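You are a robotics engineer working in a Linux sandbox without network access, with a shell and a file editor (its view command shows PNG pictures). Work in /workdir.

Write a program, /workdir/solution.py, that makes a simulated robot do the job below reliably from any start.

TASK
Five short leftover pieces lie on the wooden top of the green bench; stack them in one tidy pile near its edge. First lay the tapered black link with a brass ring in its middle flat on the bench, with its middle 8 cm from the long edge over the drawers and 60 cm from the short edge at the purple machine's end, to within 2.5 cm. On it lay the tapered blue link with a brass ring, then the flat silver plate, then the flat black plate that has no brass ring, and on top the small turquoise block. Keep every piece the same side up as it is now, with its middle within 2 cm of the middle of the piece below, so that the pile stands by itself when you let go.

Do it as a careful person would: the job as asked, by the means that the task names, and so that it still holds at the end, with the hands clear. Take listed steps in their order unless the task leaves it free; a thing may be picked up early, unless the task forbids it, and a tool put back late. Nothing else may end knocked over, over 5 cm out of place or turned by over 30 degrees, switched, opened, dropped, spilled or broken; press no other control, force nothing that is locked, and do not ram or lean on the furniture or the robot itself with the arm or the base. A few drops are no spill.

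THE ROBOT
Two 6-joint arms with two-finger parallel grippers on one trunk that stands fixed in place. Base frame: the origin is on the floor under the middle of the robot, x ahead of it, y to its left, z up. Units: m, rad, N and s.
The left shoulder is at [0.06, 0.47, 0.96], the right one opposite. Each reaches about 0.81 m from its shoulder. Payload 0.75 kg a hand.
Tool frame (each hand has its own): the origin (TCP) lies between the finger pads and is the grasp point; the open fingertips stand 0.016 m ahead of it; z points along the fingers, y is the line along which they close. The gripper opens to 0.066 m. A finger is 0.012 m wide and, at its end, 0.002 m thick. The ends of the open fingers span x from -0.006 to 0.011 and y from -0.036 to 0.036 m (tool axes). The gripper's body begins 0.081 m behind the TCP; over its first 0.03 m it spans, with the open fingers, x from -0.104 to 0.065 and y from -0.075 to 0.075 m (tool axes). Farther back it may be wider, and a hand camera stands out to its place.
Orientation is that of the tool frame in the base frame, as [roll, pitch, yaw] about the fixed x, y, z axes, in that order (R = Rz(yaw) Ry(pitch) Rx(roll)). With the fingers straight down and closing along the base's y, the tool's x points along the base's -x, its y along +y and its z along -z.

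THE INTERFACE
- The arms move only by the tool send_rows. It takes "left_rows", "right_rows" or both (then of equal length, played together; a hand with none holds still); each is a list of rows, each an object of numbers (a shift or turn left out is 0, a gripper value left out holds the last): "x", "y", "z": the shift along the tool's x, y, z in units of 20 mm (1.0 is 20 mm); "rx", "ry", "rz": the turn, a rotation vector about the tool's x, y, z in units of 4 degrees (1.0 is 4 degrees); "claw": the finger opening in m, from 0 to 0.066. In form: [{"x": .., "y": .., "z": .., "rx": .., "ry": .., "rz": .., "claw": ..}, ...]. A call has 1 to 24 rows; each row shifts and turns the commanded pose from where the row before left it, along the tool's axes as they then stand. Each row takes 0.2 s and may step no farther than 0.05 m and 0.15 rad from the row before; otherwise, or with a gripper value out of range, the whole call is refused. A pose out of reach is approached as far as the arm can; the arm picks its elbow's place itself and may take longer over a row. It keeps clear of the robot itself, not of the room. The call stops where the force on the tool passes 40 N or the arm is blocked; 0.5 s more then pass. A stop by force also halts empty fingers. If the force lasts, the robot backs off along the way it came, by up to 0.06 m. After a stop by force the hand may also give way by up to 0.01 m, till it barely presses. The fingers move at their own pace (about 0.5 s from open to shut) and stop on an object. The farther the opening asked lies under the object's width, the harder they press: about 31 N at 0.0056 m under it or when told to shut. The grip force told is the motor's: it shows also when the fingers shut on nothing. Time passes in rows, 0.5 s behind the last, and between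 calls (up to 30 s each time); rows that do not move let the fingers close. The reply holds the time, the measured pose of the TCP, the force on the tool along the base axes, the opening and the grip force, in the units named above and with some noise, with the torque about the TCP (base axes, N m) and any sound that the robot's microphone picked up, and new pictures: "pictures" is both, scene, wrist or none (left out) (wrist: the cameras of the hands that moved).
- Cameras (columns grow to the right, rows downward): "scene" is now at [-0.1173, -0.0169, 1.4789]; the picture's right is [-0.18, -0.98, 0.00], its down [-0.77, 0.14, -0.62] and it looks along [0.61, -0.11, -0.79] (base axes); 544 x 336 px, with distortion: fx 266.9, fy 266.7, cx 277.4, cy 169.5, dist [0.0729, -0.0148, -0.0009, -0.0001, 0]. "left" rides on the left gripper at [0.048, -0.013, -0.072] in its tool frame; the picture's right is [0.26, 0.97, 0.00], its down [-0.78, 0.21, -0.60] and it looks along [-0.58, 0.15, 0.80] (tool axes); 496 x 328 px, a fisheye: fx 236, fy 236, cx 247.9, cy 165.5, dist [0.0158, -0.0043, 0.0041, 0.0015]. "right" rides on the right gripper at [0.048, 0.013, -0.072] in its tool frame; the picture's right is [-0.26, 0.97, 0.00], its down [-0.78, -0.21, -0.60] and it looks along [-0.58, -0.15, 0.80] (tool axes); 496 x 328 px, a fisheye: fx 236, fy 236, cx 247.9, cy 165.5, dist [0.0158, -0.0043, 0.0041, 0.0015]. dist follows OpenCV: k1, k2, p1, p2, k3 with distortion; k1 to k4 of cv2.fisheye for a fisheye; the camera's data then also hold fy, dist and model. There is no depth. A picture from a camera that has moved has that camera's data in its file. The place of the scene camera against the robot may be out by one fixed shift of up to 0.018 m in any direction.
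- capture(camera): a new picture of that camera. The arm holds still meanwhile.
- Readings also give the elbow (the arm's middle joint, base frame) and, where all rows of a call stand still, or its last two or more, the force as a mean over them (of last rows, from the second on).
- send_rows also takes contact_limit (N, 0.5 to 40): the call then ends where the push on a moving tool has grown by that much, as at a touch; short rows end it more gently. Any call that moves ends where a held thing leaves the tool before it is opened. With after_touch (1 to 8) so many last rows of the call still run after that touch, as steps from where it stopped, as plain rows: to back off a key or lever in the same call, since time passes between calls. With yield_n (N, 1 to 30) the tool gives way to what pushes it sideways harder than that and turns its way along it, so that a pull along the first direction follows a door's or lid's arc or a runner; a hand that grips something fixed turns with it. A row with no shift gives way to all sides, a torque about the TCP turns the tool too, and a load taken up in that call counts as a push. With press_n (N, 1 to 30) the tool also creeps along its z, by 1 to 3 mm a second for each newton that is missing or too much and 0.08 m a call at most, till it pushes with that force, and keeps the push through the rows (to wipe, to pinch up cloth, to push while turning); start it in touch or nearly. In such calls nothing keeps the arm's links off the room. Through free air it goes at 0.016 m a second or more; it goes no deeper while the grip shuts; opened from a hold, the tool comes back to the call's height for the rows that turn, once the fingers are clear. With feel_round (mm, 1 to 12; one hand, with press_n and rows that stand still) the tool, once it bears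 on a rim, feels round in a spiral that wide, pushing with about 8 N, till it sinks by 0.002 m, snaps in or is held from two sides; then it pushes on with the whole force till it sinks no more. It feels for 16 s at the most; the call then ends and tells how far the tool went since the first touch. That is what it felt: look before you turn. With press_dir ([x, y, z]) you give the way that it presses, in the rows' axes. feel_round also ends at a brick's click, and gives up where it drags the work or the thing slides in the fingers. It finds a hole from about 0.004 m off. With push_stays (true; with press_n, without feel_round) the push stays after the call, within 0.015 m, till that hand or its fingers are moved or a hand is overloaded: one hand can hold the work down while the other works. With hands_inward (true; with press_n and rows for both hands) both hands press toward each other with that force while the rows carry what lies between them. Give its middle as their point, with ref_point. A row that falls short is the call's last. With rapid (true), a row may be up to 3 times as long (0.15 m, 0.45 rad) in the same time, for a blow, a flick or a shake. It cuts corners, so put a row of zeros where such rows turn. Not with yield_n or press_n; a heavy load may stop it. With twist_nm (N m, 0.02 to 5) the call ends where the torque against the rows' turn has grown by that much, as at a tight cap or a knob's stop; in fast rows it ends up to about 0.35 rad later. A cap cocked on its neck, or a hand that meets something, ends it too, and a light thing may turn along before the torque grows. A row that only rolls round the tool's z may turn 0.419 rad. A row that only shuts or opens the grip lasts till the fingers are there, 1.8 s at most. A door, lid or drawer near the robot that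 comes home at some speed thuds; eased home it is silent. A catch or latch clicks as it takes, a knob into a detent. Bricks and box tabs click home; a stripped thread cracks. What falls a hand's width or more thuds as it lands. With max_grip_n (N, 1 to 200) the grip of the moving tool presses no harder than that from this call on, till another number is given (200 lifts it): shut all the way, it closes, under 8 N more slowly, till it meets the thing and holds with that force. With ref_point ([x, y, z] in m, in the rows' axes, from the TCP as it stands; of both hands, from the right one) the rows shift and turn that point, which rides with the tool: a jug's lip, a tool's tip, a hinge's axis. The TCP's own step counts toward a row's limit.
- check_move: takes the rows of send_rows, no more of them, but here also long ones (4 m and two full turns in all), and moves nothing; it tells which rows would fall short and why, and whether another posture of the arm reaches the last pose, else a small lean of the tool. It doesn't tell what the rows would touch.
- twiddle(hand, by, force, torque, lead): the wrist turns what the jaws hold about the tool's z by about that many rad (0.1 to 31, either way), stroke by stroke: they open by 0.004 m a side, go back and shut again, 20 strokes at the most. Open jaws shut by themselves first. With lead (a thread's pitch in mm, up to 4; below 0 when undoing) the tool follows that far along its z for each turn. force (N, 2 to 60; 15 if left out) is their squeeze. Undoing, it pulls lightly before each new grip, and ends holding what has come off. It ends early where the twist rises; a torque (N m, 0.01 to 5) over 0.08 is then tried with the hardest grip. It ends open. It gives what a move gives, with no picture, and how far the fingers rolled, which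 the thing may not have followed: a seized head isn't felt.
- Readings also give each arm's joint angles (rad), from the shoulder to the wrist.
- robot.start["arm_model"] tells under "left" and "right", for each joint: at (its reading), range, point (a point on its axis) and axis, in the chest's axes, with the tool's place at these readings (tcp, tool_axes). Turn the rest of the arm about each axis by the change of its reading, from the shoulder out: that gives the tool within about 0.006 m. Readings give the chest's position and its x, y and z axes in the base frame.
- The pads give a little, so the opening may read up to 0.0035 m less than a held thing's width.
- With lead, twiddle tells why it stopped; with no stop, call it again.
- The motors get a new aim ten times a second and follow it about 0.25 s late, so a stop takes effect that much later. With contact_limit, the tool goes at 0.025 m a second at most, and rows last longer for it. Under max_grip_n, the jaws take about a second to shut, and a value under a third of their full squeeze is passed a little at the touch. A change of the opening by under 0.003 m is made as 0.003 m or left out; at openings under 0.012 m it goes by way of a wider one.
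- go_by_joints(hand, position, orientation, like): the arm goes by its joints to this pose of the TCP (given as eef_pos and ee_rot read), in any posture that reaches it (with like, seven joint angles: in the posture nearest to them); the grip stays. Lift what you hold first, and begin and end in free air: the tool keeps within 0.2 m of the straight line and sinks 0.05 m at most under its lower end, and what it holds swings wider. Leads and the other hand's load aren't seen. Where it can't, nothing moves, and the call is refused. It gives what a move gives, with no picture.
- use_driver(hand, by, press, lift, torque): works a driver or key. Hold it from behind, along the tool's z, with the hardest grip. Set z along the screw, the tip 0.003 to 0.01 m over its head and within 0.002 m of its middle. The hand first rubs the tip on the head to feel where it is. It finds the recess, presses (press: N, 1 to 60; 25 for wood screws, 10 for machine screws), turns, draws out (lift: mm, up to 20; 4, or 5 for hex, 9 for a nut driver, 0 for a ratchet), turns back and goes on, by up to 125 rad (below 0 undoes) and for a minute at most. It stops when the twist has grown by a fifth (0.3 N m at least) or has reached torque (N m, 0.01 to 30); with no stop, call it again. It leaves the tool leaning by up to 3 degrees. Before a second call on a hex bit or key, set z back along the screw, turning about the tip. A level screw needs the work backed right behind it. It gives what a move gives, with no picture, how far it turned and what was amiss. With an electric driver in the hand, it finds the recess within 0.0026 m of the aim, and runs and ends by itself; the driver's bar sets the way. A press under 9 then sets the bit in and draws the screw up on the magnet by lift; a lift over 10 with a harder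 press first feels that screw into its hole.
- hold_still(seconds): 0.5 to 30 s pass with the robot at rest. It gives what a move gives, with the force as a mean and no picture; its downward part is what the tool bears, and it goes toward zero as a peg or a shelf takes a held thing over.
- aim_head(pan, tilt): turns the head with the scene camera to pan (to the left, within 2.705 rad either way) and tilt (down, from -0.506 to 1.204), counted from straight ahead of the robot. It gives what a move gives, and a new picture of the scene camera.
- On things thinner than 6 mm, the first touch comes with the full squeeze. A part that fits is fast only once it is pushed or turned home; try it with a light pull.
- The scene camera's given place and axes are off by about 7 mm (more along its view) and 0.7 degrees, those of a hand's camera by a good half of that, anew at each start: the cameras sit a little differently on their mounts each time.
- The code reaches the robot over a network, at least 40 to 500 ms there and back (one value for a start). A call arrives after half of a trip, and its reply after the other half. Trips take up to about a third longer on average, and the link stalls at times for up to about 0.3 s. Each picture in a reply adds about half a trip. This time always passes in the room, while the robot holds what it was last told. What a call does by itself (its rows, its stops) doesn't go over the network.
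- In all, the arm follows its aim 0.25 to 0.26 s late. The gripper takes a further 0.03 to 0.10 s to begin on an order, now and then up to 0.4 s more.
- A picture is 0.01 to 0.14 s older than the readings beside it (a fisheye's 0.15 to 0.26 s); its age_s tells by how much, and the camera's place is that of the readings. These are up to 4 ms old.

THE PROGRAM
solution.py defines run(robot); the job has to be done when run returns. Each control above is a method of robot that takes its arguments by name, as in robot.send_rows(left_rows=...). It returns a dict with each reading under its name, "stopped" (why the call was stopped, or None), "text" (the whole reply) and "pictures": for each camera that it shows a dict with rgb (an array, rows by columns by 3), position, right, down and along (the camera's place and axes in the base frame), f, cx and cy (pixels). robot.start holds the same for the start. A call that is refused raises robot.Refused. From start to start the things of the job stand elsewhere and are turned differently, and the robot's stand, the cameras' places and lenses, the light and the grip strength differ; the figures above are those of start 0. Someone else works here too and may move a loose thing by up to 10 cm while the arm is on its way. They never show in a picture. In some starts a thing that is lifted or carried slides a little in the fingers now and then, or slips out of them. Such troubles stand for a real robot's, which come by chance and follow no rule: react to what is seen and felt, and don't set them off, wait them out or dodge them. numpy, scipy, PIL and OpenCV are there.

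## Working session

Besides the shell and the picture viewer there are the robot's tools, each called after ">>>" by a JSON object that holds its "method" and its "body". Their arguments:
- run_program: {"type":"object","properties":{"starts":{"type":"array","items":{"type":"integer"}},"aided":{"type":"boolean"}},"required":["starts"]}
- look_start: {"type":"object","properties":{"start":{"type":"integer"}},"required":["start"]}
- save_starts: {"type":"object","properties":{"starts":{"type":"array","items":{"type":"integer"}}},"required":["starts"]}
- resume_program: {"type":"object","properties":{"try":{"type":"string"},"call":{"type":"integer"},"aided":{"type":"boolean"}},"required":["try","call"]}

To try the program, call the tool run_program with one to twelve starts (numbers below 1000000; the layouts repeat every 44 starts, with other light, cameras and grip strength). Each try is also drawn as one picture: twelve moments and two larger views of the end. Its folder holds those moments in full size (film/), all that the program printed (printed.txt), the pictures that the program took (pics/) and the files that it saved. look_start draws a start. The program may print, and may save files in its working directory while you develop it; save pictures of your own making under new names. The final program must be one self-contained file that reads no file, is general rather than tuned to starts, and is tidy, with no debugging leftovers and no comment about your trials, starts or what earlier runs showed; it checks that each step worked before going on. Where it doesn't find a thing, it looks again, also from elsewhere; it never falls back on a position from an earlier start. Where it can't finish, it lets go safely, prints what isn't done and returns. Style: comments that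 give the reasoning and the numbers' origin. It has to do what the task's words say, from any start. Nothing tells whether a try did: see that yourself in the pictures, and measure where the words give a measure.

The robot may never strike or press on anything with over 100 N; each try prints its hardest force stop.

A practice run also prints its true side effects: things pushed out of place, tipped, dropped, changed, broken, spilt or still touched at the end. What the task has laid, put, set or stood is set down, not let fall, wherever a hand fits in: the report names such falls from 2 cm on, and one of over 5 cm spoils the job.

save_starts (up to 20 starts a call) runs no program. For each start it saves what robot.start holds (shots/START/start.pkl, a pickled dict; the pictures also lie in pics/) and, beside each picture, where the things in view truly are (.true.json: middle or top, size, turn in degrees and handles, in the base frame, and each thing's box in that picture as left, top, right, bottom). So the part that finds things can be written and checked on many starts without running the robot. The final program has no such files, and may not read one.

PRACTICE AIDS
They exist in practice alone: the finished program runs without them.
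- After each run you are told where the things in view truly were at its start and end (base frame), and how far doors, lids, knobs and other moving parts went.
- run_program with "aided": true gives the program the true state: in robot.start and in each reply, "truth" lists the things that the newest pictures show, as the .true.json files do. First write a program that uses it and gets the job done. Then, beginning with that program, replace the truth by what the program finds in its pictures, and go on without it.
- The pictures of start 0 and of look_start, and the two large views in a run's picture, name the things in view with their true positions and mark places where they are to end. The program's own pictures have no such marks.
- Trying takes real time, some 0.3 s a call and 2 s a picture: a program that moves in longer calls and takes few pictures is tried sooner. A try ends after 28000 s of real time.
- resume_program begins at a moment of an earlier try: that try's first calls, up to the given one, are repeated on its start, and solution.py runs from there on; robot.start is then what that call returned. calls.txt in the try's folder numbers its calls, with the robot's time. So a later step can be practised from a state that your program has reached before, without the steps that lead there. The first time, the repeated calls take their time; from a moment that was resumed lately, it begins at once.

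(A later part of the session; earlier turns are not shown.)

```bash
cd /workdir && cat src/60_plan.py
```

```text
# ---------------------------------------------------------------- planning

# `hold` is the tool's pose in the piece's frame.  The open fingers come down `aside` off the
# piece's middle line, and `skew` degrees off square to it.
Grasp = namedtuple("Grasp", "arm hold opening aside skew cost")
DIP = 12 * MM           # how far friction may let a moving hand sink under its path
CARRY = 30 * MM         # covers that dip and a slide in the fingers, yet keeps a slip's fall short
DETOUR = 8.0            # cost of a stop on the way; costs of about 1 are mild drawbacks


def grasps(arm, solid, skews=(0,), asides=(0,)):
    """Grips across the piece's width.

    Leaning the hand along the piece adds up to 13 cm of reach; beyond 40 degrees the gripper's
    body would meet the bench.  A positive lean raises the camera, which then sees better.
    """
    _, width, height = solid.size
    leans = (-45, -40, -35, -30, -22, -12, 0, 12, 22, 30, 35, 40)
    for flip, lean, skew, aside in itertools.product((0, 180), leans, skews, asides):
        turn = rot_z((flip + skew) * DEG) @ rot_y(lean * DEG) @ FINGERS_DOWN
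        # The tips' lower corner ends a quarter of the piece's height over its base.
        low = height / 4 + TIP_HALF_WIDTH * abs(np.sin(lean * DEG))
        # The stretch of the pads that lies beside the piece is centred on it.
        pad = (height - low) / 2 / np.cos(lean * DEG)
        hold = Pose(UP * (height + low) / 2 - (TIP_AHEAD - pad) * turn[:, 2], turn)
        opening = WIDE_OPEN if skew else width + 20 * MM
        cost = (1.5 if lean > 0 else 2.5) * (lean / 40) ** 2 + 4 * (skew / 30) ** 2
        yield Grasp(arm, hold, opening, aside * MM * turn[:, 1], skew, cost + abs(aside) / 20)


def presses(arm, solid):
    """Ways to set the fingertips on the piece's top, on either side of its hole."""
    for yaw, lean in itertools.product(range(0, 360, 30), (-40, -30, 0, 12, 22, 30, 40)):
        turn = rot_z(yaw * DEG) @ rot_y(lean * DEG) @ FINGERS_DOWN
        tips = UP * (solid.size[2] + TIP_HALF_WIDTH * abs(np.sin(lean * DEG)))
        yield Grasp(arm, Pose(tips - TIP_AHEAD * turn[:, 2], turn), 16 * MM, np.zeros(3), 0,
                    (3 if lean > 0 else 5) * (lean / 40) ** 2)


def backed(hand, height):
    """The tool drawn back along its fingers till it is so much higher."""
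    return hand.shifted(height * hand.R[:, 2] / hand.R[2, 2])


def hand_parts(hand, opening):
    return [(solid, hand @ pose) for solid, pose in fingers(opening)] \
        + [(solid, hand) for solid in BODY]


def lowest(parts):
    return min(pose(solid.corners)[:, 2].min() for solid, pose in parts)


def gap(parts, obstacles):
    """Least distance between two sets of (solid, pose), up to 3 cm; negative if they overlap."""
    points = np.vstack([pose(solid.points) for solid, pose in parts])
    least = 30 * MM
    low, high = points.min(0) - least, points.max(0) + least
    for solid, pose in obstacles:
        corners = pose(solid.corners)
        if (corners.min(0) < high).all() and (corners.max(0) > low).all():
            theirs = pose(solid.points)
            least = min(least, solid.distance(pose.inverse()(points)).min(),
                        *(part.distance(at.inverse()(theirs)).min() for part, at in parts))
    return least


def strain(arm, hand):
    """Cost of a pose for the joints: it grows near a straight elbow and near their ends."""
    joints = arm.joints_for(hand.shifted(15 * MM * UP))
    elbow = joints[2] + min(arm.camera.state[2], 0)
    if elbow < STRAIGHTEST + 0.08 or leeway(joints) < 0.04:
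        return np.inf
    return 6 * ramp(elbow, 0.8, 0.33) ** 2 + 3 * ramp(leeway(joints), 0.36, 0.04) ** 2


def cheapest(options, extra):
    """The best (cost, item), where extra(item) adds to the cost and is slow to work out."""
    best = np.inf, None
    for cost, item in sorted(options, key=lambda option: option[0]):
        if cost >= best[0]:
            break
        cost += extra(item)
        if cost < best[0]:
            best = cost, item
    return best


class Planner:
    """Ways to take one piece to a goal: straight there, or by a stop where it is gripped anew.

    A stop serves to change hands, or to bring in a piece that only a skewed grip can reach.
    Without a goal the piece is only put out of the way.
    """

    def __init__(self, world, arms, piece, goal):
        self.arms, self.piece, self.goal = arms, piece, goal
        self.obstacles = world.obstacles(but=piece)

    def crowding(self, grasp, place, gripping=False):
        """Cost of the open hand's nearness to other things, the piece itself and the bench."""
        hand = place @ grasp.hold.shifted(grasp.aside * gripping)
        parts = hand_parts(hand, grasp.opening)
        jaws, body = parts[:-len(BODY)], parts[-len(BODY):]
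        body += hand_parts(backed(hand, 40 * MM), grasp.opening)        # on its way in and out
        straddled = [(self.piece.solid, place)] if grasp.opening > self.piece.solid.size[1] else []
        rooms = np.array([gap(jaws, self.obstacles), gap(jaws, straddled),
                          gap(body, self.obstacles + [(BENCH, Pose())])])
        if gripping and grasp.skew:     # the fingers swing the piece square, and shift it by 1 cm
            swung = self.piece.solid, place @ flat((0, 0, 0), grasp.skew * DEG)
            rooms[0] = min(rooms[0], gap([swung], self.obstacles) - 10 * MM)
        if gripping and lowest(jaws) < 0:
            return np.inf               # at a tilted piece, a finger would meet the bench first
        tight = ramp(rooms, np.array([10, 9, 16]) * MM, np.array([1, 1, 2]) * MM)
        return np.inf if tight.max() == 1 else tight ** 2 @ (9, 4, 6)

    @cached_property
    def ends(self):
        """The goal either way round; none if the piece itself has no room there."""
        above = self.goal.shifted(3 * MM * UP)
        level = [(solid, pose) for solid, pose in self.obstacles
                 if pose(solid.corners)[:, 2].max() > above.p[2]]
        if gap([(self.piece.solid, above)], level) < 3 * MM:
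            return []
        return [self.goal, self.goal @ flat((0, 0, 0), np.pi)]

    @cached_property
    def stops(self):
        """Free places on the bench, off the pile's site, with the cost of going on from each."""
        finals = [(grasp.cost + strain(arm, end @ grasp.hold) + self.crowding(grasp, end), grasp)
                  for arm in self.arms for grasp in grasps(arm, self.piece.solid)
                  for end in (self.ends if self.goal else [])]
        finals = [final for final in finals if np.isfinite(final[0])]
        stops = []
        for x, y, yaw in itertools.product((0.08, 0.12, 0.16, 0.22), np.arange(0.3, 1.0, 0.05),
                                           (0, 45, 90, 135)):
            place = flat((x, y, 0), yaw * DEG)
            if gap([(self.piece.solid, place)], self.obstacles + [(LINK, GOAL)]) < 30 * MM:
                continue
            cost = 0.0
            if self.goal:
                cost = cheapest([(final + strain(grasp.arm, place @ grasp.hold), grasp)
                                 for final, grasp in finals],
                                lambda grasp: self.crowding(grasp, place))[0]
            if np.isfinite(cost):
                cost += DETOUR + 4 * place.apart(GOAL)
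                stops += [(cost, place), (cost, place @ flat((0, 0, 0), np.pi))]
        return stops

    def _reach(self, grasp, start, places):
        """The best of these (cost, place) for a piece that is held by this grasp at start."""
        def extra(place):
            cost = self.crowding(grasp, place)
            return cost if np.isfinite(cost) and self.route(grasp, start, place) else np.inf

        return cheapest([(cost + strain(grasp.arm, place @ grasp.hold) + 3 * place.apart(start)
                          + 2 * (self._turn(grasp, start, place) / np.pi) ** 2, place)
                         for cost, place in places], extra)

    def onward(self, grasp, start):
        """The cost of the rest of the way, and the next place for the piece."""
        best = np.inf, None
        if self.goal and not grasp.skew:
            best = self._reach(grasp, start, [(0.0, end) for end in self.ends])
        if best[0] > DETOUR:
            best = min(best, self._reach(grasp, start, self.stops), key=lambda option: option[0])
        return best

    def choose(self):
        """The best grasp on the piece as it lies, or None."""
        start = self.piece.pose

        def extra(grasp):
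            cost = self.crowding(grasp, start, gripping=True)
            return cost + self.onward(grasp, start)[0] if np.isfinite(cost) else cost

        options = [grasp for arm in self.arms for grasp in itertools.chain(
            grasps(arm, self.piece.solid, asides=(-7, -4, 0, 4, 7)),
            grasps(arm, self.piece.solid, skews=(-40, -34, -27, -20, -10, 10, 20, 27, 34, 40)))]
        return cheapest(self._priced(options), extra)[1]

    def _priced(self, options):
        """These grasps with their costs at the piece, where each failure of a like one counts."""
        def cost(grasp):
            hand = self.grip_pose(grasp)
            failures = sum(arm is grasp.arm and np.linalg.norm(hand.minus(tried)[3:]) < 20 * DEG
                           for arm, tried in self.piece.failures())
            return grasp.cost + strain(grasp.arm, hand) + 4 * failures

        return [(cost(grasp), grasp) for grasp in options]

    def room(self, place):
        return gap([(self.piece.solid, place)], self.obstacles)

    def cramped(self, grasp):
        """Whether the fingers would come within about 6 mm of a close neighbour."""
        place = self.piece.pose
        return self.room(place) < 25 * MM and self.crowding(grasp, place, gripping=True) > 2

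    def difficulty(self, place):
        """How badly the piece would lie there: by its best square grip, its room and its way.

        Where no grip is at hand, the way to the pile still leads towards both arms.
        """
        grip = cheapest([(grasp.cost + strain(arm, place @ grasp.hold), grasp)
                         for arm in self.arms for grasp in grasps(arm, self.piece.solid)],
                        lambda grasp: self.crowding(grasp, place, gripping=True))[0]
        return min(grip, 12) + 150 * (30 * MM - self.room(place)) + 30 * place.apart(GOAL)

    def slide(self):
        """A way to press on the piece and a shift to where it lies better; None if none."""
        if self.piece.under:
            return None
        start, slides = self.piece.pose, []
        now, least = self.difficulty(start), min(self.room(start), 10 * MM) - MM
        options = self._priced(press for arm in self.arms
                               for press in presses(arm, self.piece.solid))
        for way, length in itertools.product(range(0, 360, 30), (0.025, 0.04, 0.06, 0.09)):
            shift = rot_z(way * DEG) @ (length, 0, 0)
            path = [start.shifted(shift * share) for share in np.linspace(0, 1, 5)]
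            # Its middle stays 4 cm inside the bench, and it comes no nearer to anything on the way.
            if path[-1].p[0] < 0.04 or min(map(self.room, path)) < least:
                continue
            # The soft arm may leave it a quarter short.  Asking for a gain rules out going round.
            after = np.mean([self.difficulty(place) for place in path[-2:]])
            if after < now - 0.5:
                cost, press = cheapest(
                    [(cost + strain(press.arm, path[-1] @ press.hold), press)
                     for cost, press in options if np.isfinite(cost)],
                    lambda press: max(self.crowding(press, place) for place in path[::2]))
                slides.append((cost + after + 50 * length, (press, shift)))
        return cheapest(slides, lambda slide: 0)[1]

    def grip_pose(self, grasp):
        return self.piece.pose @ grasp.hold.shifted(grasp.aside)

    def hover(self, grasp):
        """A pose behind the grip that is clear of things by more than the arm may be off."""
        hands = [grasp.arm.reachable(backed(self.grip_pose(grasp), height))
                 for height in np.arange(0.08, 0.17, 0.02)]
        return max(hands, key=lambda hand: gap(hand_parts(hand, grasp.opening), self.obstacles))

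    @staticmethod
    def _turn(grasp, start, end):
        """The piece's turn between two places, the way round that waist and tool roll can go."""
        change = grasp.arm.joints_for(end @ grasp.hold) - grasp.arm.joints_for(start @ grasp.hold)
        rolled = change[0] - change[5]
        return rolled + wrap(end.yaw - start.yaw - rolled)

    def route(self, grasp, start, end, bow=0.0):
        """Tool poses that carry the piece level and low from over start to over end, or None.

        Halfway, the route lies `bow` to the left of the straight line.
        """
        arm, turn, length = grasp.arm, self._turn(grasp, start, end), end.apart(start)
        shares = np.linspace(0, 1, 2 + int(max((length + abs(bow)) / 0.02, abs(turn) / 0.1)))
        way = end.p - start.p
        places = start.p + np.outer(shares, way) \
            + np.outer(np.sin(np.pi * shares), np.cross(UP, way) * bow / max(length, MM))
        for low in CARRY + np.array([0, 10, 25, 50]) * MM:
            # It climbs late, but is over a pile's top from 12 cm before it.
            places[:, 2] = np.maximum(low, np.maximum(
                (start.p[2] + CARRY) * ramp(shares * length, 0.3, 0.12),
                (end.p[2] + CARRY) * ramp((1 - shares) * length, 0.3, 0.12)))
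            hands = [flat(place, start.yaw + turn * share) @ grasp.hold
                     for place, share in zip(places, shares)]
            path = np.array([arm.joints_for(hand) for hand in hands])
            if np.abs(np.diff(path, axis=0)).max() > 0.5 or leeway(path) <= 0:
                return None
            if all(self._clear(grasp, arm.hand(joints).shifted(-DIP * UP)) for joints in path):
                return hands
        return None

    def hazard(self, place):
        """Cost of a slip here: on another's edge a piece tumbles over, at the bench's it falls."""
        room = gap([(self.piece.solid, flat(place.p * (1, 1, 0), place.yaw))], self.obstacles)
        return ramp(room, 10 * MM, -5 * MM) + 2 * ramp(place.p[0], 0.06, 0.01)

    def safest_route(self, grasp, start, end):
        """The (cost, route) that keeps most to the bare bench, yet is short and easy on the arm."""
        def risk(hands):
            return sum(self.hazard(grasp.arm.reachable(hand) @ grasp.hold.inverse())
                       + 0.1 + 0.05 * min(strain(grasp.arm, hand), 8) for hand in hands)

        routes = [self.route(grasp, start, end, bow) for bow in np.arange(-120, 121, 20) * MM
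                  if abs(bow) <= 0.6 * end.apart(start)]
        return cheapest([(0.0, hands) for hands in routes if hands], risk)

    def _clear(self, grasp, hand):
        """Whether the hand and its load pass here, with the load's middle over the bench."""
        load = hand @ grasp.hold.inverse()
        parts = [(self.piece.solid, load)] + hand_parts(hand, self.piece.solid.size[1])
        return load.p[0] > 0 and gap(parts, self.obstacles) > 8 * MM
```

```bash
cd /workdir && cat src/70_job.py
```

```text
# ---------------------------------------------------------------- the job

class Job:
    def __init__(self, robot):
        self.world = World(robot)
        self.arms = [Arm(robot, side) for side in ("left", "right")]

    def prepare(self):
        for arm in self.arms:
            arm.park(rise=0.05)
            arm.calibrate()
        views = self.world.find_bench()
        for arm in self.arms:
            arm.stand = self.world.stand(self.world.head.state)
        self.survey(views)

    def survey(self, views=()):
        """Find all pieces with the head; look for missing ones from over the bench, by hand."""
        self.world.survey(views)
        for along in (0.6, 0.85, 0.35, 0.73, 0.48):       # the fingers hide a part of each view
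            if not self.world.missing():
                return
            # From 18 cm up the hand's camera takes in 25 cm each way, and sees behind the pile.
            hand = Pose((0.1, along, 0.18), FINGERS_DOWN)
            arm = min(self.arms, key=lambda arm: (arm.stand @ Pose(arm.shoulder)).apart(hand))
            arm.grip(WIDE_OPEN)
            arm.reach_out(hand)
            view = self.picture(arm)
            self.world.review(view, arm.camera, set(), flat((0.17, along, 0), 0), 0.25)
            for piece in self.world.missing():
                if piece.body:
                    self.world.find_fallen(view, arm.camera, piece)
            arm.park(rise=0)

    def picture(self, arm):
        """A hand picture, with the held piece found in it and, like the fingers, ruled out."""
        view = arm.picture()
        view.cover(fingers(arm.opening), arm.mount)
        if arm.load:
            self.gauge_load(arm, view)
            view.cover([(arm.load.solid, arm.load.pose)], arm.mount)
        return view

    def look(self, arm, piece=None):
        """Bring the hand's and the pieces' places up to date; insist on seeing the given piece."""
        view, camera = self.picture(arm), arm.camera
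        doubled = camera.state, 4 * camera.cov
        if piece in self.world.track(view, camera) | {None}:
            return view
        # Something else in the picture may have misled the fit, or the hand is farther off.
        camera.state, camera.cov = doubled
        if self.world.track(view, camera, only=piece):
            return view
        camera.loosen(ARM_ERROR)
        piece.sure = False
        if not arm.load:
            self.world.find_fallen(view, arm.camera, piece)
        raise Setback(f"the {piece.name} isn't where it was")

    @staticmethod
    def gauge_load(arm, view):
        """Find how the piece sits in the fingers now: it may have slid or swung between them."""
        load, camera = arm.load, Body(None, arm.mount)
        load.loosen([4 * MM, 0.5 * MM, 3 * MM, 1 * DEG, 4 * DEG, 1 * DEG])
        fits = [EdgeFit(view, camera, [load], (8, 6, 4, 3, 2, 1.5))]
        if fits[0].support[load] < 0.7:
            fits += [EdgeFit(view, camera, [load], (12, 8, 6, 4, 3, 2, 1.5),
                             {load: load.state + (x * MM, 0, z * MM, 0, swing * DEG, 0)})
                     for x, z, swing in box((-8, 0, 8), (0, 5), (-12, 0, 12))]
        fit = max(fits, key=lambda fit: fit.merit)
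        if fit.support[load] > 0.4:
            fit.adopt()

    def approach(self, planner, grasp, height):
        """Bring the open fingers to this height over the grasp, looking on the way.

        The first look is from high enough for any error of the arm, the second from close by.
        """
        arm, piece = grasp.arm, planner.piece
        arm.grip(grasp.opening)
        arm.reach_out(planner.hover(grasp))
        self.look(arm, piece)
        if not np.isfinite(strain(arm, planner.grip_pose(grasp))):
            raise Setback(f"the {piece.name} is out of this grip's reach")
        arm.settle(backed(planner.grip_pose(grasp), height + 12 * MM), 4 * MM)
        self.look(arm, piece)
        arm.settle(backed(planner.grip_pose(grasp), height))

    def slide(self, planner, press, shift):
        """Draw the piece along the bench under the fingertips, which grip better than wood."""
        arm, piece = press.arm, planner.piece
        self.approach(planner, press, 10 * MM)
        arm.touch_down(planner.grip_pose(press))
        # Aiming 12 mm too low presses with about 10 N, and keeps some of it through any dip.
        pressed = arm.hand().shifted(-12 * MM * UP)
        arm.follow([pressed.shifted(shift * share) for share in np.linspace(0, 1, 12)], learn=False)
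        piece.lay(piece.pose.shifted(shift), doubt=12 * MM)
        # A grip that failed before, as in glare, is still in doubt a little further on.
        piece.attempts = [(other, hand.shifted(shift)) for other, hand in piece.attempts]
        arm.line(backed(arm.hand(), 0.05), step=7 * MM, learn=False)
        self.look(arm)

    def pick(self, planner, grasp):
        """Grip the piece and lift it; gives the grasp as it has turned out."""
        arm, piece = grasp.arm, planner.piece
        self.approach(planner, grasp, piece.solid.size[2] + 3 * MM)
        arm.line(planner.grip_pose(grasp), step=4 * MM)
        self.look(arm, piece)
        arm.settle(planner.grip_pose(grasp))
        miss = (piece.pose.inverse() @ arm.hand()).p - grasp.hold.p - grasp.aside
        if np.linalg.norm(miss[:2]) > 6 * MM or miss[2] > 0.3 * piece.solid.size[2]:
            raise Setback(f"the fingers didn't get round the {piece.name}")
        arm.grip(0.0)
        if arm.opening < piece.solid.size[1] - 10 * MM:
            raise Setback(f"the fingers missed the {piece.name}")
        # The fingers centre the piece, and square it unless their opening tells otherwise.
        skew = grasp.skew if arm.opening > piece.solid.size[1] + 2 * MM else 0
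        held = arm.hand().inverse() @ piece.pose @ flat((0, 0, 0), (grasp.skew - skew) * DEG)
        held.p[1] = 0
        arm.load = Body(piece.solid, held, [2 * MM] * 3 + [(10 if grasp.skew else 2) * DEG] * 3)
        piece.body, piece.under = None, None
        arm.line(arm.hand().shifted(CARRY * UP), step=6 * MM)
        return grasp._replace(skew=skew)

    @staticmethod
    def held(grasp):
        """The grasp with the hold as last seen, and the held piece's place."""
        arm = grasp.arm
        if not arm.holding:
            raise Setback("the piece has slipped out")
        load = arm.hand() @ arm.load.pose
        return grasp._replace(hold=arm.load.pose.inverse()), flat(load.p, load.yaw)

    def sight_pile(self, planner, grasp, view, place, under):
        """Carry the piece to beside the pile, till its top shows past the piece and the fingers.

        The fit's error grows as fewer edges show.  The way there counts too: a piece that slips
        while it passes over the pile's edge can land on its side.
        """
        def cost(aside):
            hand = aside.shifted(CARRY * UP) @ grasp.hold
            shown = len(contour(view, hand @ grasp.arm.mount, under.solid, under.pose)[0])
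            return strain(grasp.arm, hand) + 3 * len(under.solid.points) / (shown + 1) \
                + 20 * aside.apart(place) + 3 * planner.hazard(aside)

        asides = [place @ Pose((x * MM, y * MM, 0)) for x in (-60, -30, 0, 30, 60)
                  for y in (-55, -40, 0, 40, 55) if x or y]
        for _ in range(3):
            start = self.held(grasp)[1].shifted(-CARRY * UP)
            aside = cheapest([(cost(aside), aside) for aside in asides],
                             lambda aside: 2 * planner.safest_route(grasp, start, aside)[0])[1]
            self.carry(planner, grasp, aside)
            with suppress(Setback):
                self.look(grasp.arm, under)
                return aside
            asides = [other for other in asides if other.apart(aside) > 45 * MM]
        raise Setback(f"the {under.name} doesn't show on the pile")

    def carry(self, planner, grasp, place):
        """Take the held piece to the carrying height over a place."""
        grasp, start = self.held(grasp)
        hands = place and planner.safest_route(grasp, start.shifted(-CARRY * UP), place)[1]
        if not hands:
            raise Setback(f"no clear way for the {planner.piece.name}")
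        grasp.arm.settle(hands[0], 6 * MM)
        grasp.arm.follow(hands[1:])

    def bring(self, grasp, place, height, within=1.5 * MM):
        """Settle the held piece at this height over a place nearby."""
        grasp.arm.settle(place.shifted(height * UP) @ self.held(grasp)[0].hold, within)

    def put(self, planner, grasp):
        """Carry the held piece to the next place on its way and set it down."""
        arm, piece = grasp.arm, planner.piece
        view = self.look(arm)
        grasp, start = self.held(grasp)
        place = planner.onward(grasp, start.shifted(-CARRY * UP))[1]
        if place and place.p[2] > MM:
            under = self.world.support_at(place.p)
            aside = self.sight_pile(planner, grasp, view, place, under)
            place = flat(under.top.p, place.yaw + wrap(under.pose.yaw - place.yaw, np.pi))
            # Gain the full height, then cross the pile's edge at the usual carrying pace.
            self.bring(grasp, aside, CARRY, 5 * MM)
            arm.line(place.shifted(CARRY * UP) @ self.held(grasp)[0].hold, step=25 * MM)
            self.picture(arm)
        else:
            self.carry(planner, grasp, place)
            self.look(arm)
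        # The piece may slide to the last, so check it as it stands, before letting go.
        for _ in range(3):
            self.bring(grasp, place, 12 * MM)
            arm.touch_down(place @ self.held(grasp)[0].hold)
            self.picture(arm)
            standing = self.held(grasp)[1]
            if standing.apart(place) < 5 * MM and abs(standing.p[2] - place.p[2]) < 9 * MM:
                break
            arm.line(arm.hand().shifted(20 * MM * UP), step=5 * MM)
        else:
            raise Setback(f"the {piece.name} doesn't come to rest at its place")
        # Tips that reach nearly to the piece's base may rest on the one below, and would drag it
        # along as they open.  The picture tells their height to about 1.5 mm.
        if place.p[2] > MM and lowest(hand_parts(self.held(grasp)[0].hold, arm.opening)) < 2 * MM:
            arm.settle(arm.hand().shifted(2.5 * MM * UP))
        self.release(arm, piece, grasp.opening)
        self.look(arm)

    def release(self, arm, piece, opening):
        """Open, note where the piece is left, and rise clear of it."""
        if arm.load:
            left = arm.hand() @ arm.load.pose
            # One that has slipped out lies up to 3 cm from where the hand has stopped.
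            piece.lay(left, self.world.support_at(left.p), (5 if arm.holding else 25) * MM)
        arm.load = None
        arm.grip(opening)
        arm.line(backed(arm.hand(), 0.05), step=7 * MM)

    def move(self, piece, goal):
        """Take a piece to its goal or a step towards it; False if there is no way to.

        A piece that the fingers can't get round, or that they keep missing, is first slid clear.
        """
        planner = Planner(self.world, self.arms, piece, goal)
        if goal and not planner.ends:
            return False
        grasp, shift = planner.choose(), None
        if not grasp or planner.cramped(grasp) or len(piece.failures()) % 3 == 2:
            grasp, shift = planner.slide() or (grasp, None)
        if not grasp:
            return False
        arm, attempt = grasp.arm, planner.grip_pose(grasp)
        piece.attempts.append((arm, attempt))
        try:
            if shift is None:
                grasp = self.pick(planner, grasp)
                self.put(planner, grasp)
                piece.attempts.pop()
            else:
                self.slide(planner, grasp, shift)
        except (Setback, arm.robot.Refused) as trouble:
            print("Setback:", trouble)
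            self.recover(piece, grasp)
        arm.park()
        return True

    def recover(self, piece, grasp):
        """Leave the hand empty and over the things, with a held piece set down at a free place."""
        arm = grasp.arm
        with suppress(Setback):
            if arm.holding:
                self.put(Planner(self.world, self.arms, piece, None), grasp)
                return
        with suppress(Setback):
            if arm.holding:
                arm.touch_down(arm.hand())
        carried = arm.load is not None
        self.release(arm, piece, grasp.opening)
        if carried:
            self.world.find_fallen(self.picture(arm), arm.camera, piece)

    def placed(self, level):
        """Whether the piece for this level of the pile lies there, with its middle and its ends."""
        piece, under = self.world.pieces[level], self.world.pieces[level - 1] if level else None
        if piece in self.world.missing() or piece.under is not under:
            return False
        place = under.pose if under else GOAL
        off = max(piece.pose.apart(place), 40 * MM * abs(wrap(piece.pose.yaw - place.yaw, np.pi)))
        # About half the task's tolerance leaves room for the cameras' errors.  A covered piece has
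        # passed that test, and is known only by way of the top one, up to 1 cm off.
        return off < (22 if self.world.upon(piece) else 12) * MM

    def step(self):
        """Make the next move; False once the pile stands."""
        world = self.world
        level = next((level for level in range(len(ORDER)) if not self.placed(level)), None)
        if level is None:
            return False
        piece = world.pieces[level]
        if piece in world.missing():
            raise Setback(f"the {piece.name} can't be found")
        goal = world.pieces[level - 1].top if level else GOAL
        if piece in world.uncovered() and self.move(piece, goal):
            return True
        # Something is in the way: put aside the loose piece nearest to this one or to the pile.
        distances = {other: min(other.pose.apart(piece.pose), other.pose.apart(goal))
                     for other in world.uncovered() if other in world.pieces[level + 1:]}
        for other in sorted(distances, key=distances.get):
            if distances[other] < 0.13 and self.move(other, None):      # a link and a finger long
                return True
        raise Setback(f"there is no way to bring the {piece.name} to the pile")


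def run(robot):
    job = Job(robot)
    try:
        job.prepare()
        # Five moves do it, ten if each needs a stop; the rest is for setbacks.
        for _ in range(25):
            if not job.step():
                break
            job.survey()
    except (Setback, robot.Refused) as trouble:
        print("Stopped:", trouble)
    undone = [piece.name + " (upside down)" * piece.flipped
              for level, piece in enumerate(job.world.pieces)
              if piece.flipped or not job.placed(level)]
    print("Not in place: " + ", ".join(undone) if undone else "The pile stands.")
```

```bash
cd /workdir && sed -n 36,75p src/50_world.py; export PYTHONPATH=$PYTHONPATH:dev; cat dev/sheet.py; python dev/sheet.py 031_start694 251 256 258 268 275 280 282 290 295 302 304 312
```

```text
        return [(arm, hand) for arm, hand in self.attempts if hand.apart(self.pose) < 25 * MM]

    def yaws(self):
        """Its yaw, and for a link, whose taper tells its two ends apart, the opposite one."""
        return self.pose.yaw + np.array((0, np.pi) if self.solid in TURNED else (0,))

    def trial(self, pose, doubt):
        """A copy of its Body with so much more doubt, and the copy's state at a pose nearby."""
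        turn = wrap(pose.yaw - self.pose.yaw)
        body = Body(TURNED[self.solid] if abs(turn) > np.pi / 2 else self.solid, self.pose)
        body.cov = self.body.cov
        body.loosen([doubt] * 2 + [1e-6] * 3 + [doubt / 0.05])
        return body, np.r_[pose.p - self.pose.p, 0, 0, wrap(turn, np.pi)]


class World:
    """The bench and the things on it, as the cameras tell them."""

    def __init__(self, robot):
        self.robot = robot
        self.pieces = [Piece(*entry) for entry in ORDER]
        self.clutter = []       # other loose things, as (solid, pose)
        self.guess, self.told = Pose(), Pose()
        # The head camera's error on its mount, then the error of the robot's guessed stand.
        self.head = Estimate(
            lambda state: self.stand(state) @ self.told @ Pose().nudged(state[:6]),
            [9 * MM] * 3 + [0.7 * DEG] * 3 + [30 * MM] * 2 + [3 * DEG])

    def stand(self, state):
        """The robot's base in the bench's frame."""
        return self.guess.nudged(np.r_[state[6:8], 0, 0, 0, state[8]])

    def lying(self):
        return [piece for piece in self.pieces if piece.body]

    def upon(self, piece):
        return next((other for other in self.lying() if other.under is piece), None)

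    def uncovered(self):
        return [piece for piece in self.lying() if not self.upon(piece)]
import sys,cv2,numpy as np,glob
run=sys.argv[1]; ims=[]
for n in sys.argv[2:]:
    f=glob.glob(f'/workdir/runs/{run}/pics/{int(n):03d}_*.png')[0]; im=cv2.imread(f)
    if 'scene' in f:
        im=cv2.resize(im[100:260,150:392],(496,328),interpolation=cv2.INTER_CUBIC)
    cv2.putText(im,f.split('/')[-1],(4,14),0,.5,(0,255,255),1); ims.append(im)
while len(ims)%3: ims.append(ims[0]*0)
cv2.imwrite('/workdir/pics/a.png',np.vstack([np.hstack(ims[i:i+3]) for i in range(0,len(ims),3)]))
```

View /workdir/pics/a.png

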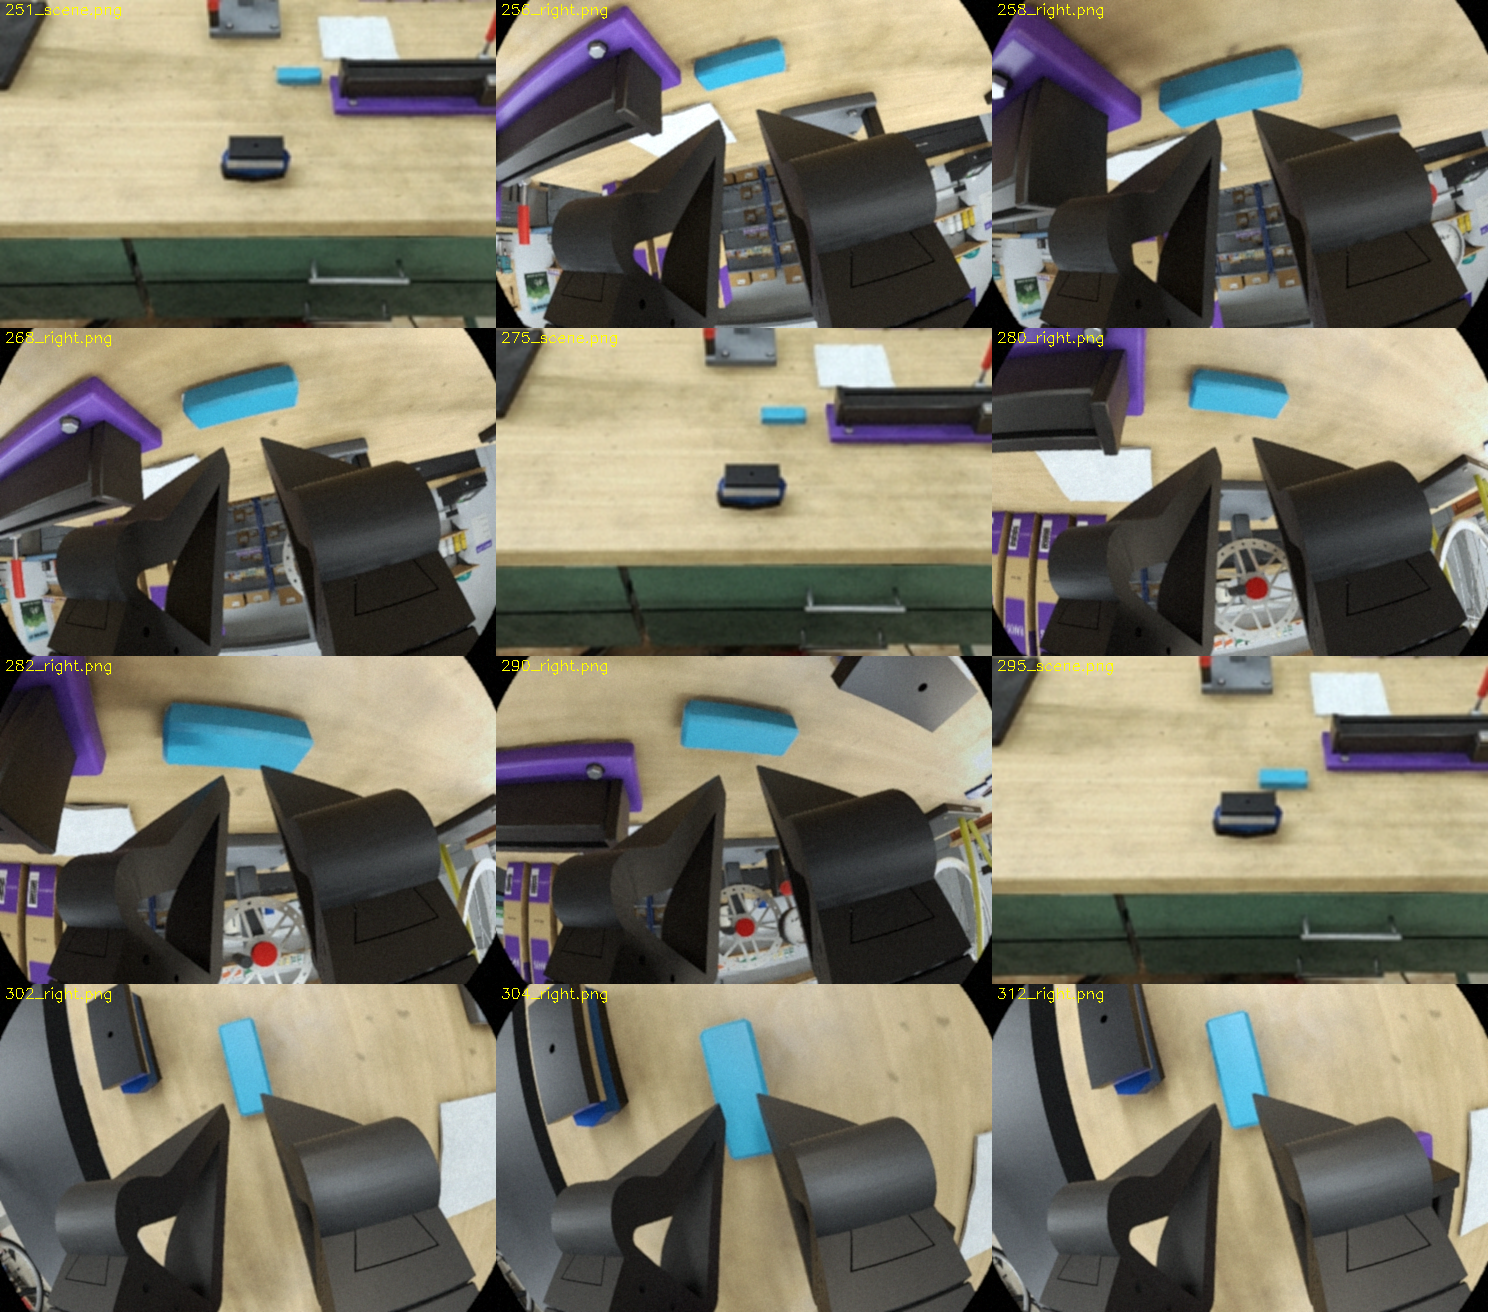

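```bash
cd /workdir && python dev/sheet.py 031_start694 318 323 326 329 334 337 340 345 348 354 361 372
```

```text
(no output)
```

View /workdir/pics/a.png

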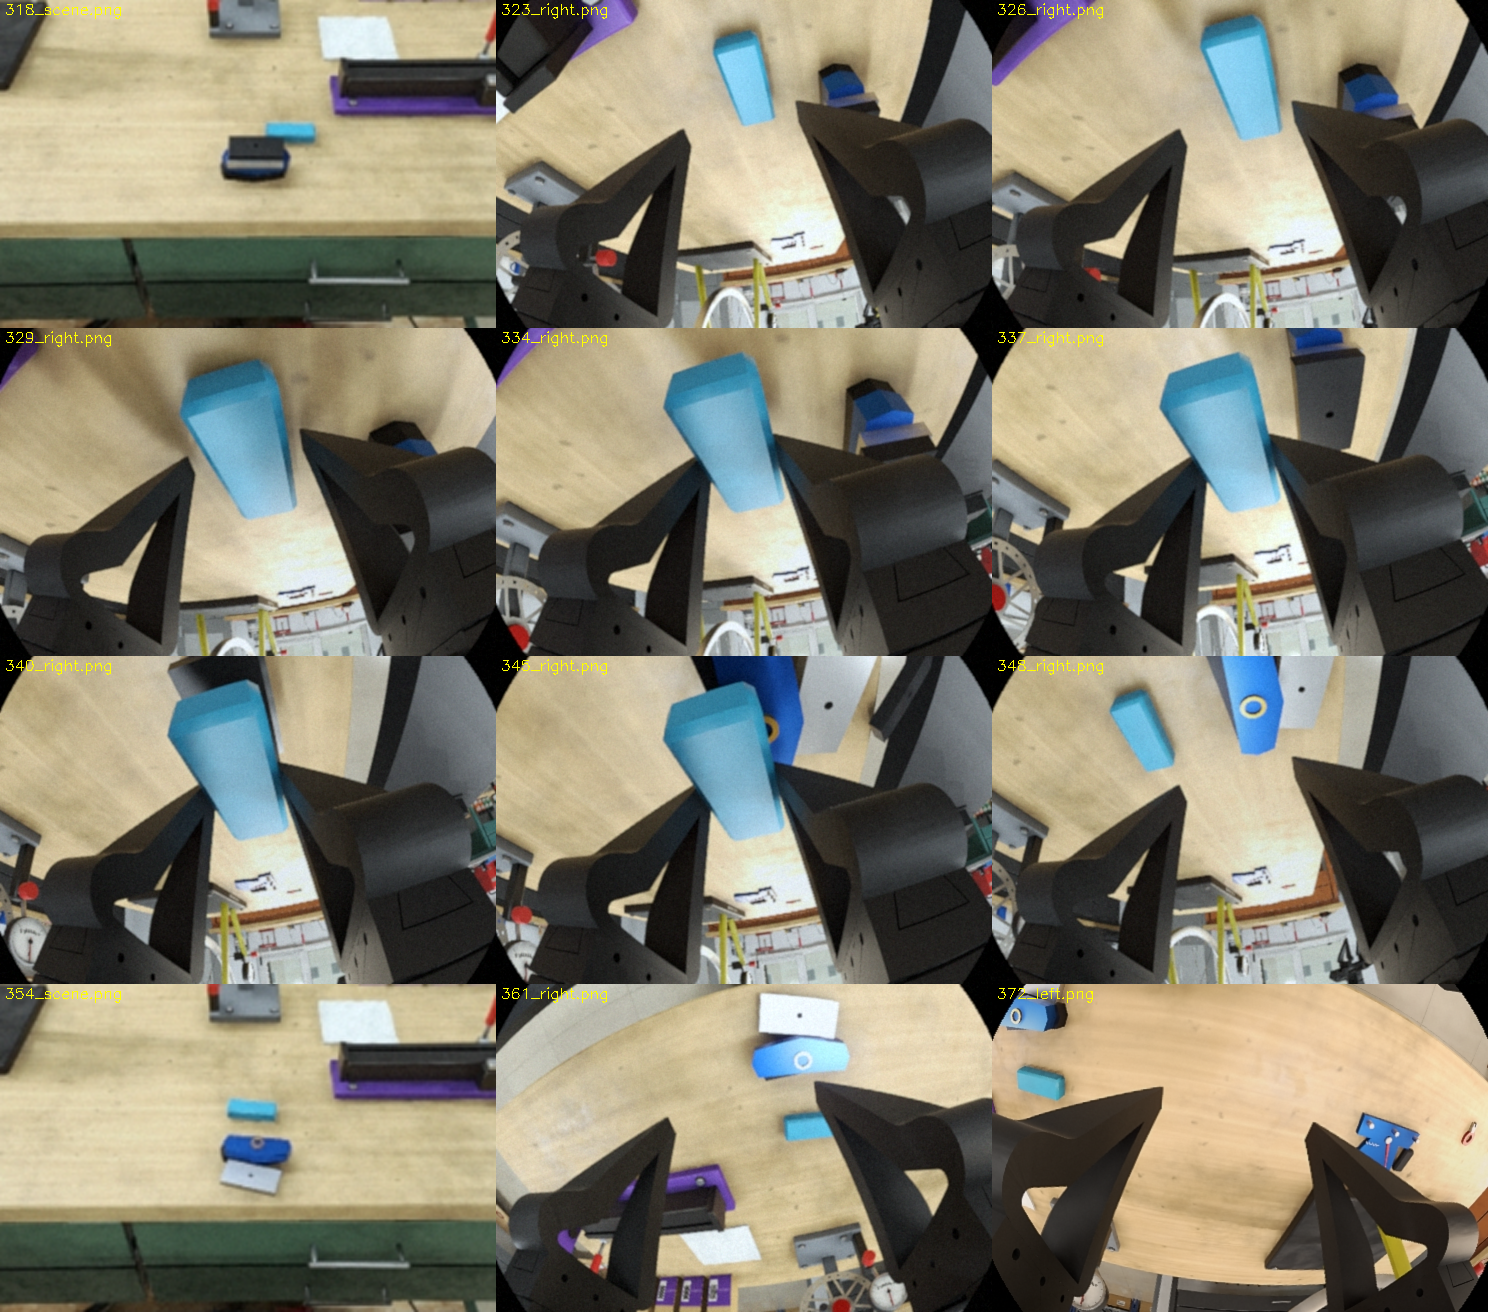

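```bash
cd /workdir && cat dev/snap.py; ls dev; ls runs/031_start694; cat runs/031_start694/pics/340_right.json; grep -n "aim_head" runs/031_start694/calls.txt | head -20; head -3 runs/031_start694/calls.txt
```

```text
import pickle,glob,json; from dbg import *
np.set_printoptions(precision=1,suppress=True,linewidth=200)
class Fake: start=pickle.load(open('/workdir/shots/0/start.pkl','rb'))
_P={}
def picture(run,told):
    if run not in _P: _P[run]=[(f,json.load(open(f))) for f in sorted(glob.glob(f'/workdir/runs/{run}/pics/*.json')) if 'true' not in f]
    return _P[run]
def snaps(run):
    S=pickle.load(open(f'/workdir/runs/{run}/log.pkl','rb'))[1]; P=picture(run,None); i=0; last=None
    for s in S:
        if not (last and last['call']==s['call'] and np.allclose(last['told'],s['told'],atol=1e-7)):
            ks=[k for k in list(range(i+1,len(P)))+list(range(i,-1,-1)) if np.abs(np.array(P[k][1]['position'])-s['told']).max()<1e-6]
            i=ks[0]
        s['file'],s['json']=P[i]; last=s
    return S
def restore(s):
    j=dict(s['json']); j['rgb']=cv2.imread(s['file'][:-4]+'png')[...,::-1].copy(); v=View(j)
    w=World(None); w.guess=Pose(*s['guess']); w.told=v.told; names={p.name:p for p in w.pieces}
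    for p,r in zip(w.pieces,s['pieces']):
        if r:
            p.solid=LINK_TURNED if r[3] else p.solid; p.body=Body(p.solid,Pose(r[0],r[1])); p.body.cov=r[2]; p.under=names.get(r[4]); p.sure=True
    w.clutter=[(Solid(c*1e3,8),Pose()) for c in s.get('clutter',[])]
    arm=None; cam=w.head
    if s['arm']:
        a=s['arm']; arm=Arm(Fake,a['side']); arm.joints=a['joints']; arm.mount=Pose(*a['mount']); arm.stand=Pose(*a['stand']); arm.opening=a['opening']; cam=arm.camera
        v.cover(fingers(arm.opening),arm.mount)
        if a['load']:
            n,t,p,R=a['load']; arm.load=Body(LINK_TURNED if t else names[n].solid,Pose(p,R)); arm.name=n; v.cover([(arm.load.solid,arm.load.pose)],arm.mount)
    cam.state,cam.cov=s['state'],s['cov']
    return w,v,cam,arm
KIND={'black link':'rocker link','blue link':'rocker link','silver plate':'brake adapter','black plate':'brake adapter','turquoise block':'hose block'}
def err(s,name,solid,pose):
    c=[np.array(t['centre'])-s['frame'] for t in s['truth'] or [] if t['name']==KIND[name]]
    if not c: return None
    mid=pose((0,0,solid.size[2]/2)); d=min((mid-t for t in c),key=np.linalg.norm)
    return d*1e3 if np.linalg.norm(d)<.1 else None
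if __name__=='__main__':
    ims=[]
    for a in sys.argv[1:]:
        run,c=a.split(':'); s=[s for s in snaps(run) if s['call']==int(c)][0]; w,v,cam,arm=restore(s); p0=cam.pose
        seen=w.track(v,cam); print(a,[p.name for p in seen],cam.pose.minus(p0)*[1e3,1e3,1e3,57,57,57])
        th=[(p.solid,p.pose) for p in w.lying()]
        ims.append(drawfit(v,cam.pose,[(p.solid,p.pose) for p in seen]+[(BENCH,Pose())],1.6,FIXTURES+th))
    while len(ims)%2: ims.append(ims[0]*0)
    cv2.imwrite('pics/a.png',np.vstack([np.hstack(ims[i:i+2]) for i in range(0,len(ims),2)])[...,::-1])
a1.py
a10.py
a11.py
a12.py
a13.py
a2.py
a3.py
a4.py
a5.py
a6.py
a7.py
a7.txt
a8.py
a9.py
a_drift.py
a_lag.py
a_lag2.py
boxes.txt
brief.sh
calls.py
dbg.py
drops.py
ed.py
exp2.py
exp3.py
exp4.py
explib.py
geo.py
geo0.py
gt.pkl
harness.py
layouts.py
like.py
look.py
old
sends.py
sheet.py
show.py
snap.py
src_013
src_016
src_017
src_018
src_019
src_021
src_026
src_029
src_031
t_a.py
t_alias.py
t_alias2.py
t_aside.py
t_aside2.py
t_b.py
t_block.py
t_c.py
t_cal.py
t_cal2.py
t_cmp.py
t_cover.py
t_d.py
t_diff.py
t_e.py
t_f.py
t_fall.py
t_foot.py
t_g.py
t_h.py
t_map.py
t_one.py
t_over.py
t_pile.py
t_plan.py
t_search.py
t_seq.py
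t_sunk.py
t_tips.py
t_track.py
t_transit.py
t_vis.py
t_want.py
t_want2.py
truth.py
unused.py
vis0.py
zoom.py
calls.txt
film
film.png
pics
printed.txt
solution.py
{"position": [0.3767, -0.0697, 1.0527], "right": [-0.9603, 0.2562, 0.1109], "down": [0.2191, 0.4459, 0.8678], "along": [0.1729, 0.8576, -0.4844], "f": 236.0, "cx": 247.9, "cy": 165.5, "fy": 236.0, "dist": [0.0158, -0.0043, 0.0041, 0.0015], "model": "fisheye", "age_s": 0.211}15:15 33.3 s aim_head
16:16 35.3 s aim_head
17:17 37.0 s aim_head
53:53 110.8 s aim_head
93:93 181.0 s aim_head
114:114 230.4 s aim_head
155:155 310.4 s aim_head
180:180 364.5 s aim_head
217:217 435.0 s aim_head
239:239 486.5 s aim_head
258:258 531.4 s aim_head
280:280 587.5 s aim_head
314:314 655.1 s aim_head
315:315 660.5 s aim_head
316:316 667.3 s aim_head
376:376 857.5 s aim_head
377:377 864.7 s aim_head
378:378 871.3 s aim_head
438:438 1062.3 s aim_head
439:439 1069.3 s aim_head
1 1.2 s send_rows
2 4.1 s send_rows
3 9.6 s send_rows
```

```bash
cd /workdir && cat > solution.py <<'EOF'
import numpy as np
def run(robot):
    s = robot.start
    print({k: s[k] for k in ("right_eef_pos", "right_ee_rot", "right_opening", "right_contact_force") if k in s})
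    r = robot.capture(camera="scene")
    for t in r.get("truth", []):
        if t["name"] in ("rocker link", "brake adapter", "hose block"):
            print(t)
    r = robot.capture(camera="right")
EOF
```

```text
(no output)
```

>>> {"method": "resume_program", "body": {"try": "031_start694", "call": 301, "aided": true}}

```text
start 694: the program ran to its end; ended at 631 s after 2 calls; force stops 0; side effects: hose block is still touched; picture: runs/032_start694/film.png
truly, at the start (base frame, m): rocker link middle [0.375, -0.04, 0.908], turned 90.0 degrees; wheel bench middle [0.644, 0.2, 0.45], turned -90.0 degrees; rocker link middle [0.358, 0.176, 0.908], turned 90.0 degrees; brake adapter middle [0.488, -0.359, 0.905], turned 90.0 degrees; brake adapter middle [0.536, 0.327, 0.905], turned -180.0 degrees; hose block middle [0.605, -0.077, 0.91], turned 90.0 degrees; spoke clamp jaw middle [0.522, -0.38, 0.965], slid to 0.0 (shut 0.0, open 0.034); spoke clamp lever middle [0.59, -0.38, 1.002], turned to 0.0 degrees (shut 0.0, open 60.0)
truly, at the end (base frame, m): rocker link middle [0.386, 0.003, 0.908], turned 91.0 degrees; wheel bench middle [0.644, 0.2, 0.45], turned -90.0 degrees; rocker link middle [0.388, -0.001, 0.924], turned 90.0 degrees; brake adapter middle [0.389, 0.001, 0.937], turned 90.0 degrees; brake adapter middle [0.394, 0.0, 0.947], turned 89.0 degrees; hose block middle [0.393, -0.001, 0.993], turned 89.0 degrees; red spoke key middle [0.4, 0.7, 0.904], turned -70.0 degrees; rotor feeler middle [0.714, 0.075, 0.995], slid to 0.0 (shut 0.0, open 0.02); gauge needle middle [0.722, 0.095, 1.07], turned to 135.0 degrees (shut 0.0, open 270.0); wheel bench upper right drawer middle [0.541, -0.164, 0.714], slid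 to 0.0 (shut 0.0, open 0.38); rim feeler middle [0.588, 0.78, 1.09], slid to 0.0 (shut 0.0, open 0.02); spoke tension meter middle [0.487, 0.5, 0.91], turned -90.0 degrees; rag middle [0.73, -0.197, 0.903], its own corners [[0.799, -0.267, 0.906], [0.801, -0.129, 0.905], [0.662, -0.126, 0.903], [0.66, -0.265, 0.904]], 100% lying open; rotor on the gauge middle [0.797, 0.017, 1.05], turned to 0.0 degrees (shut 0.0, open 360.0); spoke clamp lever middle [0.59, -0.38, 1.002], turned to 0.0 degrees (shut 0.0, open 60.0)
truly, parts that move: spoke clamp jaw slides from 0 (shut) to 34 (open) mm: 0 at the start, 0 to 0 on the way, 0 at the end; spoke clamp lever turns from 0 (shut) to 60 (open) degrees: 0 at the start, 0 to 0 on the way, 0 at the end; spoke threader crank turns from 0 (shut) to 360 (open) degrees: 0 at the start, 0 to 0 on the way, 0 at the end; thread rolling die turns from 0 (shut) to 360 (open) degrees: 0 at the start, 0 to 0 on the way, 0 at the end; rotor feeler slides from 0 (shut) to 20 (open) mm: 0 at the start, 0 to 0 on the way, 0 at the end; gauge needle turns from 0 (shut) to 270 (open) degrees: 135 at the start, 135 to 135 on the way, 135 at the end; wheel bench upper right drawer slides from 0 (shut) to 380 (open) mm: 0 at the start, 0 to 0 on the way, 0 at the end; rotor on the gauge turns from 0 (shut) to 360 (open) degrees: 0 at the start, 0 to 0 on the way, 0 at the end
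{'right_eef_pos': [0.3912, 0.0043, 1.0073], 'right_ee_rot': [3.138, 0.436, -1.598], 'right_opening': 0.0291, 'right_contact_force': [13.2, 14.6, 1.3]}
{'name': 'rocker link', 'centre': [0.386, 0.003, 0.908], 'size': [0.1, 0.036, 0.016], 'yaw': 91.0, 'tilt': 0, 'foot_top_z': [0.9, 0.916]}
{'name': 'rocker link', 'centre': [0.388, -0.001, 0.924], 'size': [0.1, 0.036, 0.016], 'yaw': 90.0, 'tilt': 0, 'foot_top_z': [0.916, 0.932]}
{'name': 'brake adapter', 'centre': [0.389, 0.001, 0.937], 'size': [0.08, 0.04, 0.01], 'yaw': 90.0, 'tilt': 0, 'foot_top_z': [0.932, 0.942]}
{'name': 'brake adapter', 'centre': [0.394, 0.0, 0.947], 'size': [0.08, 0.04, 0.01], 'yaw': 89.0, 'tilt': 0, 'foot_top_z': [0.942, 0.952]}
{'name': 'hose block', 'centre': [0.393, -0.001, 0.992], 'size': [0.078, 0.03, 0.02], 'yaw': 89.0, 'tilt': 1, 'foot_top_z': [0.982, 1.003]}
```

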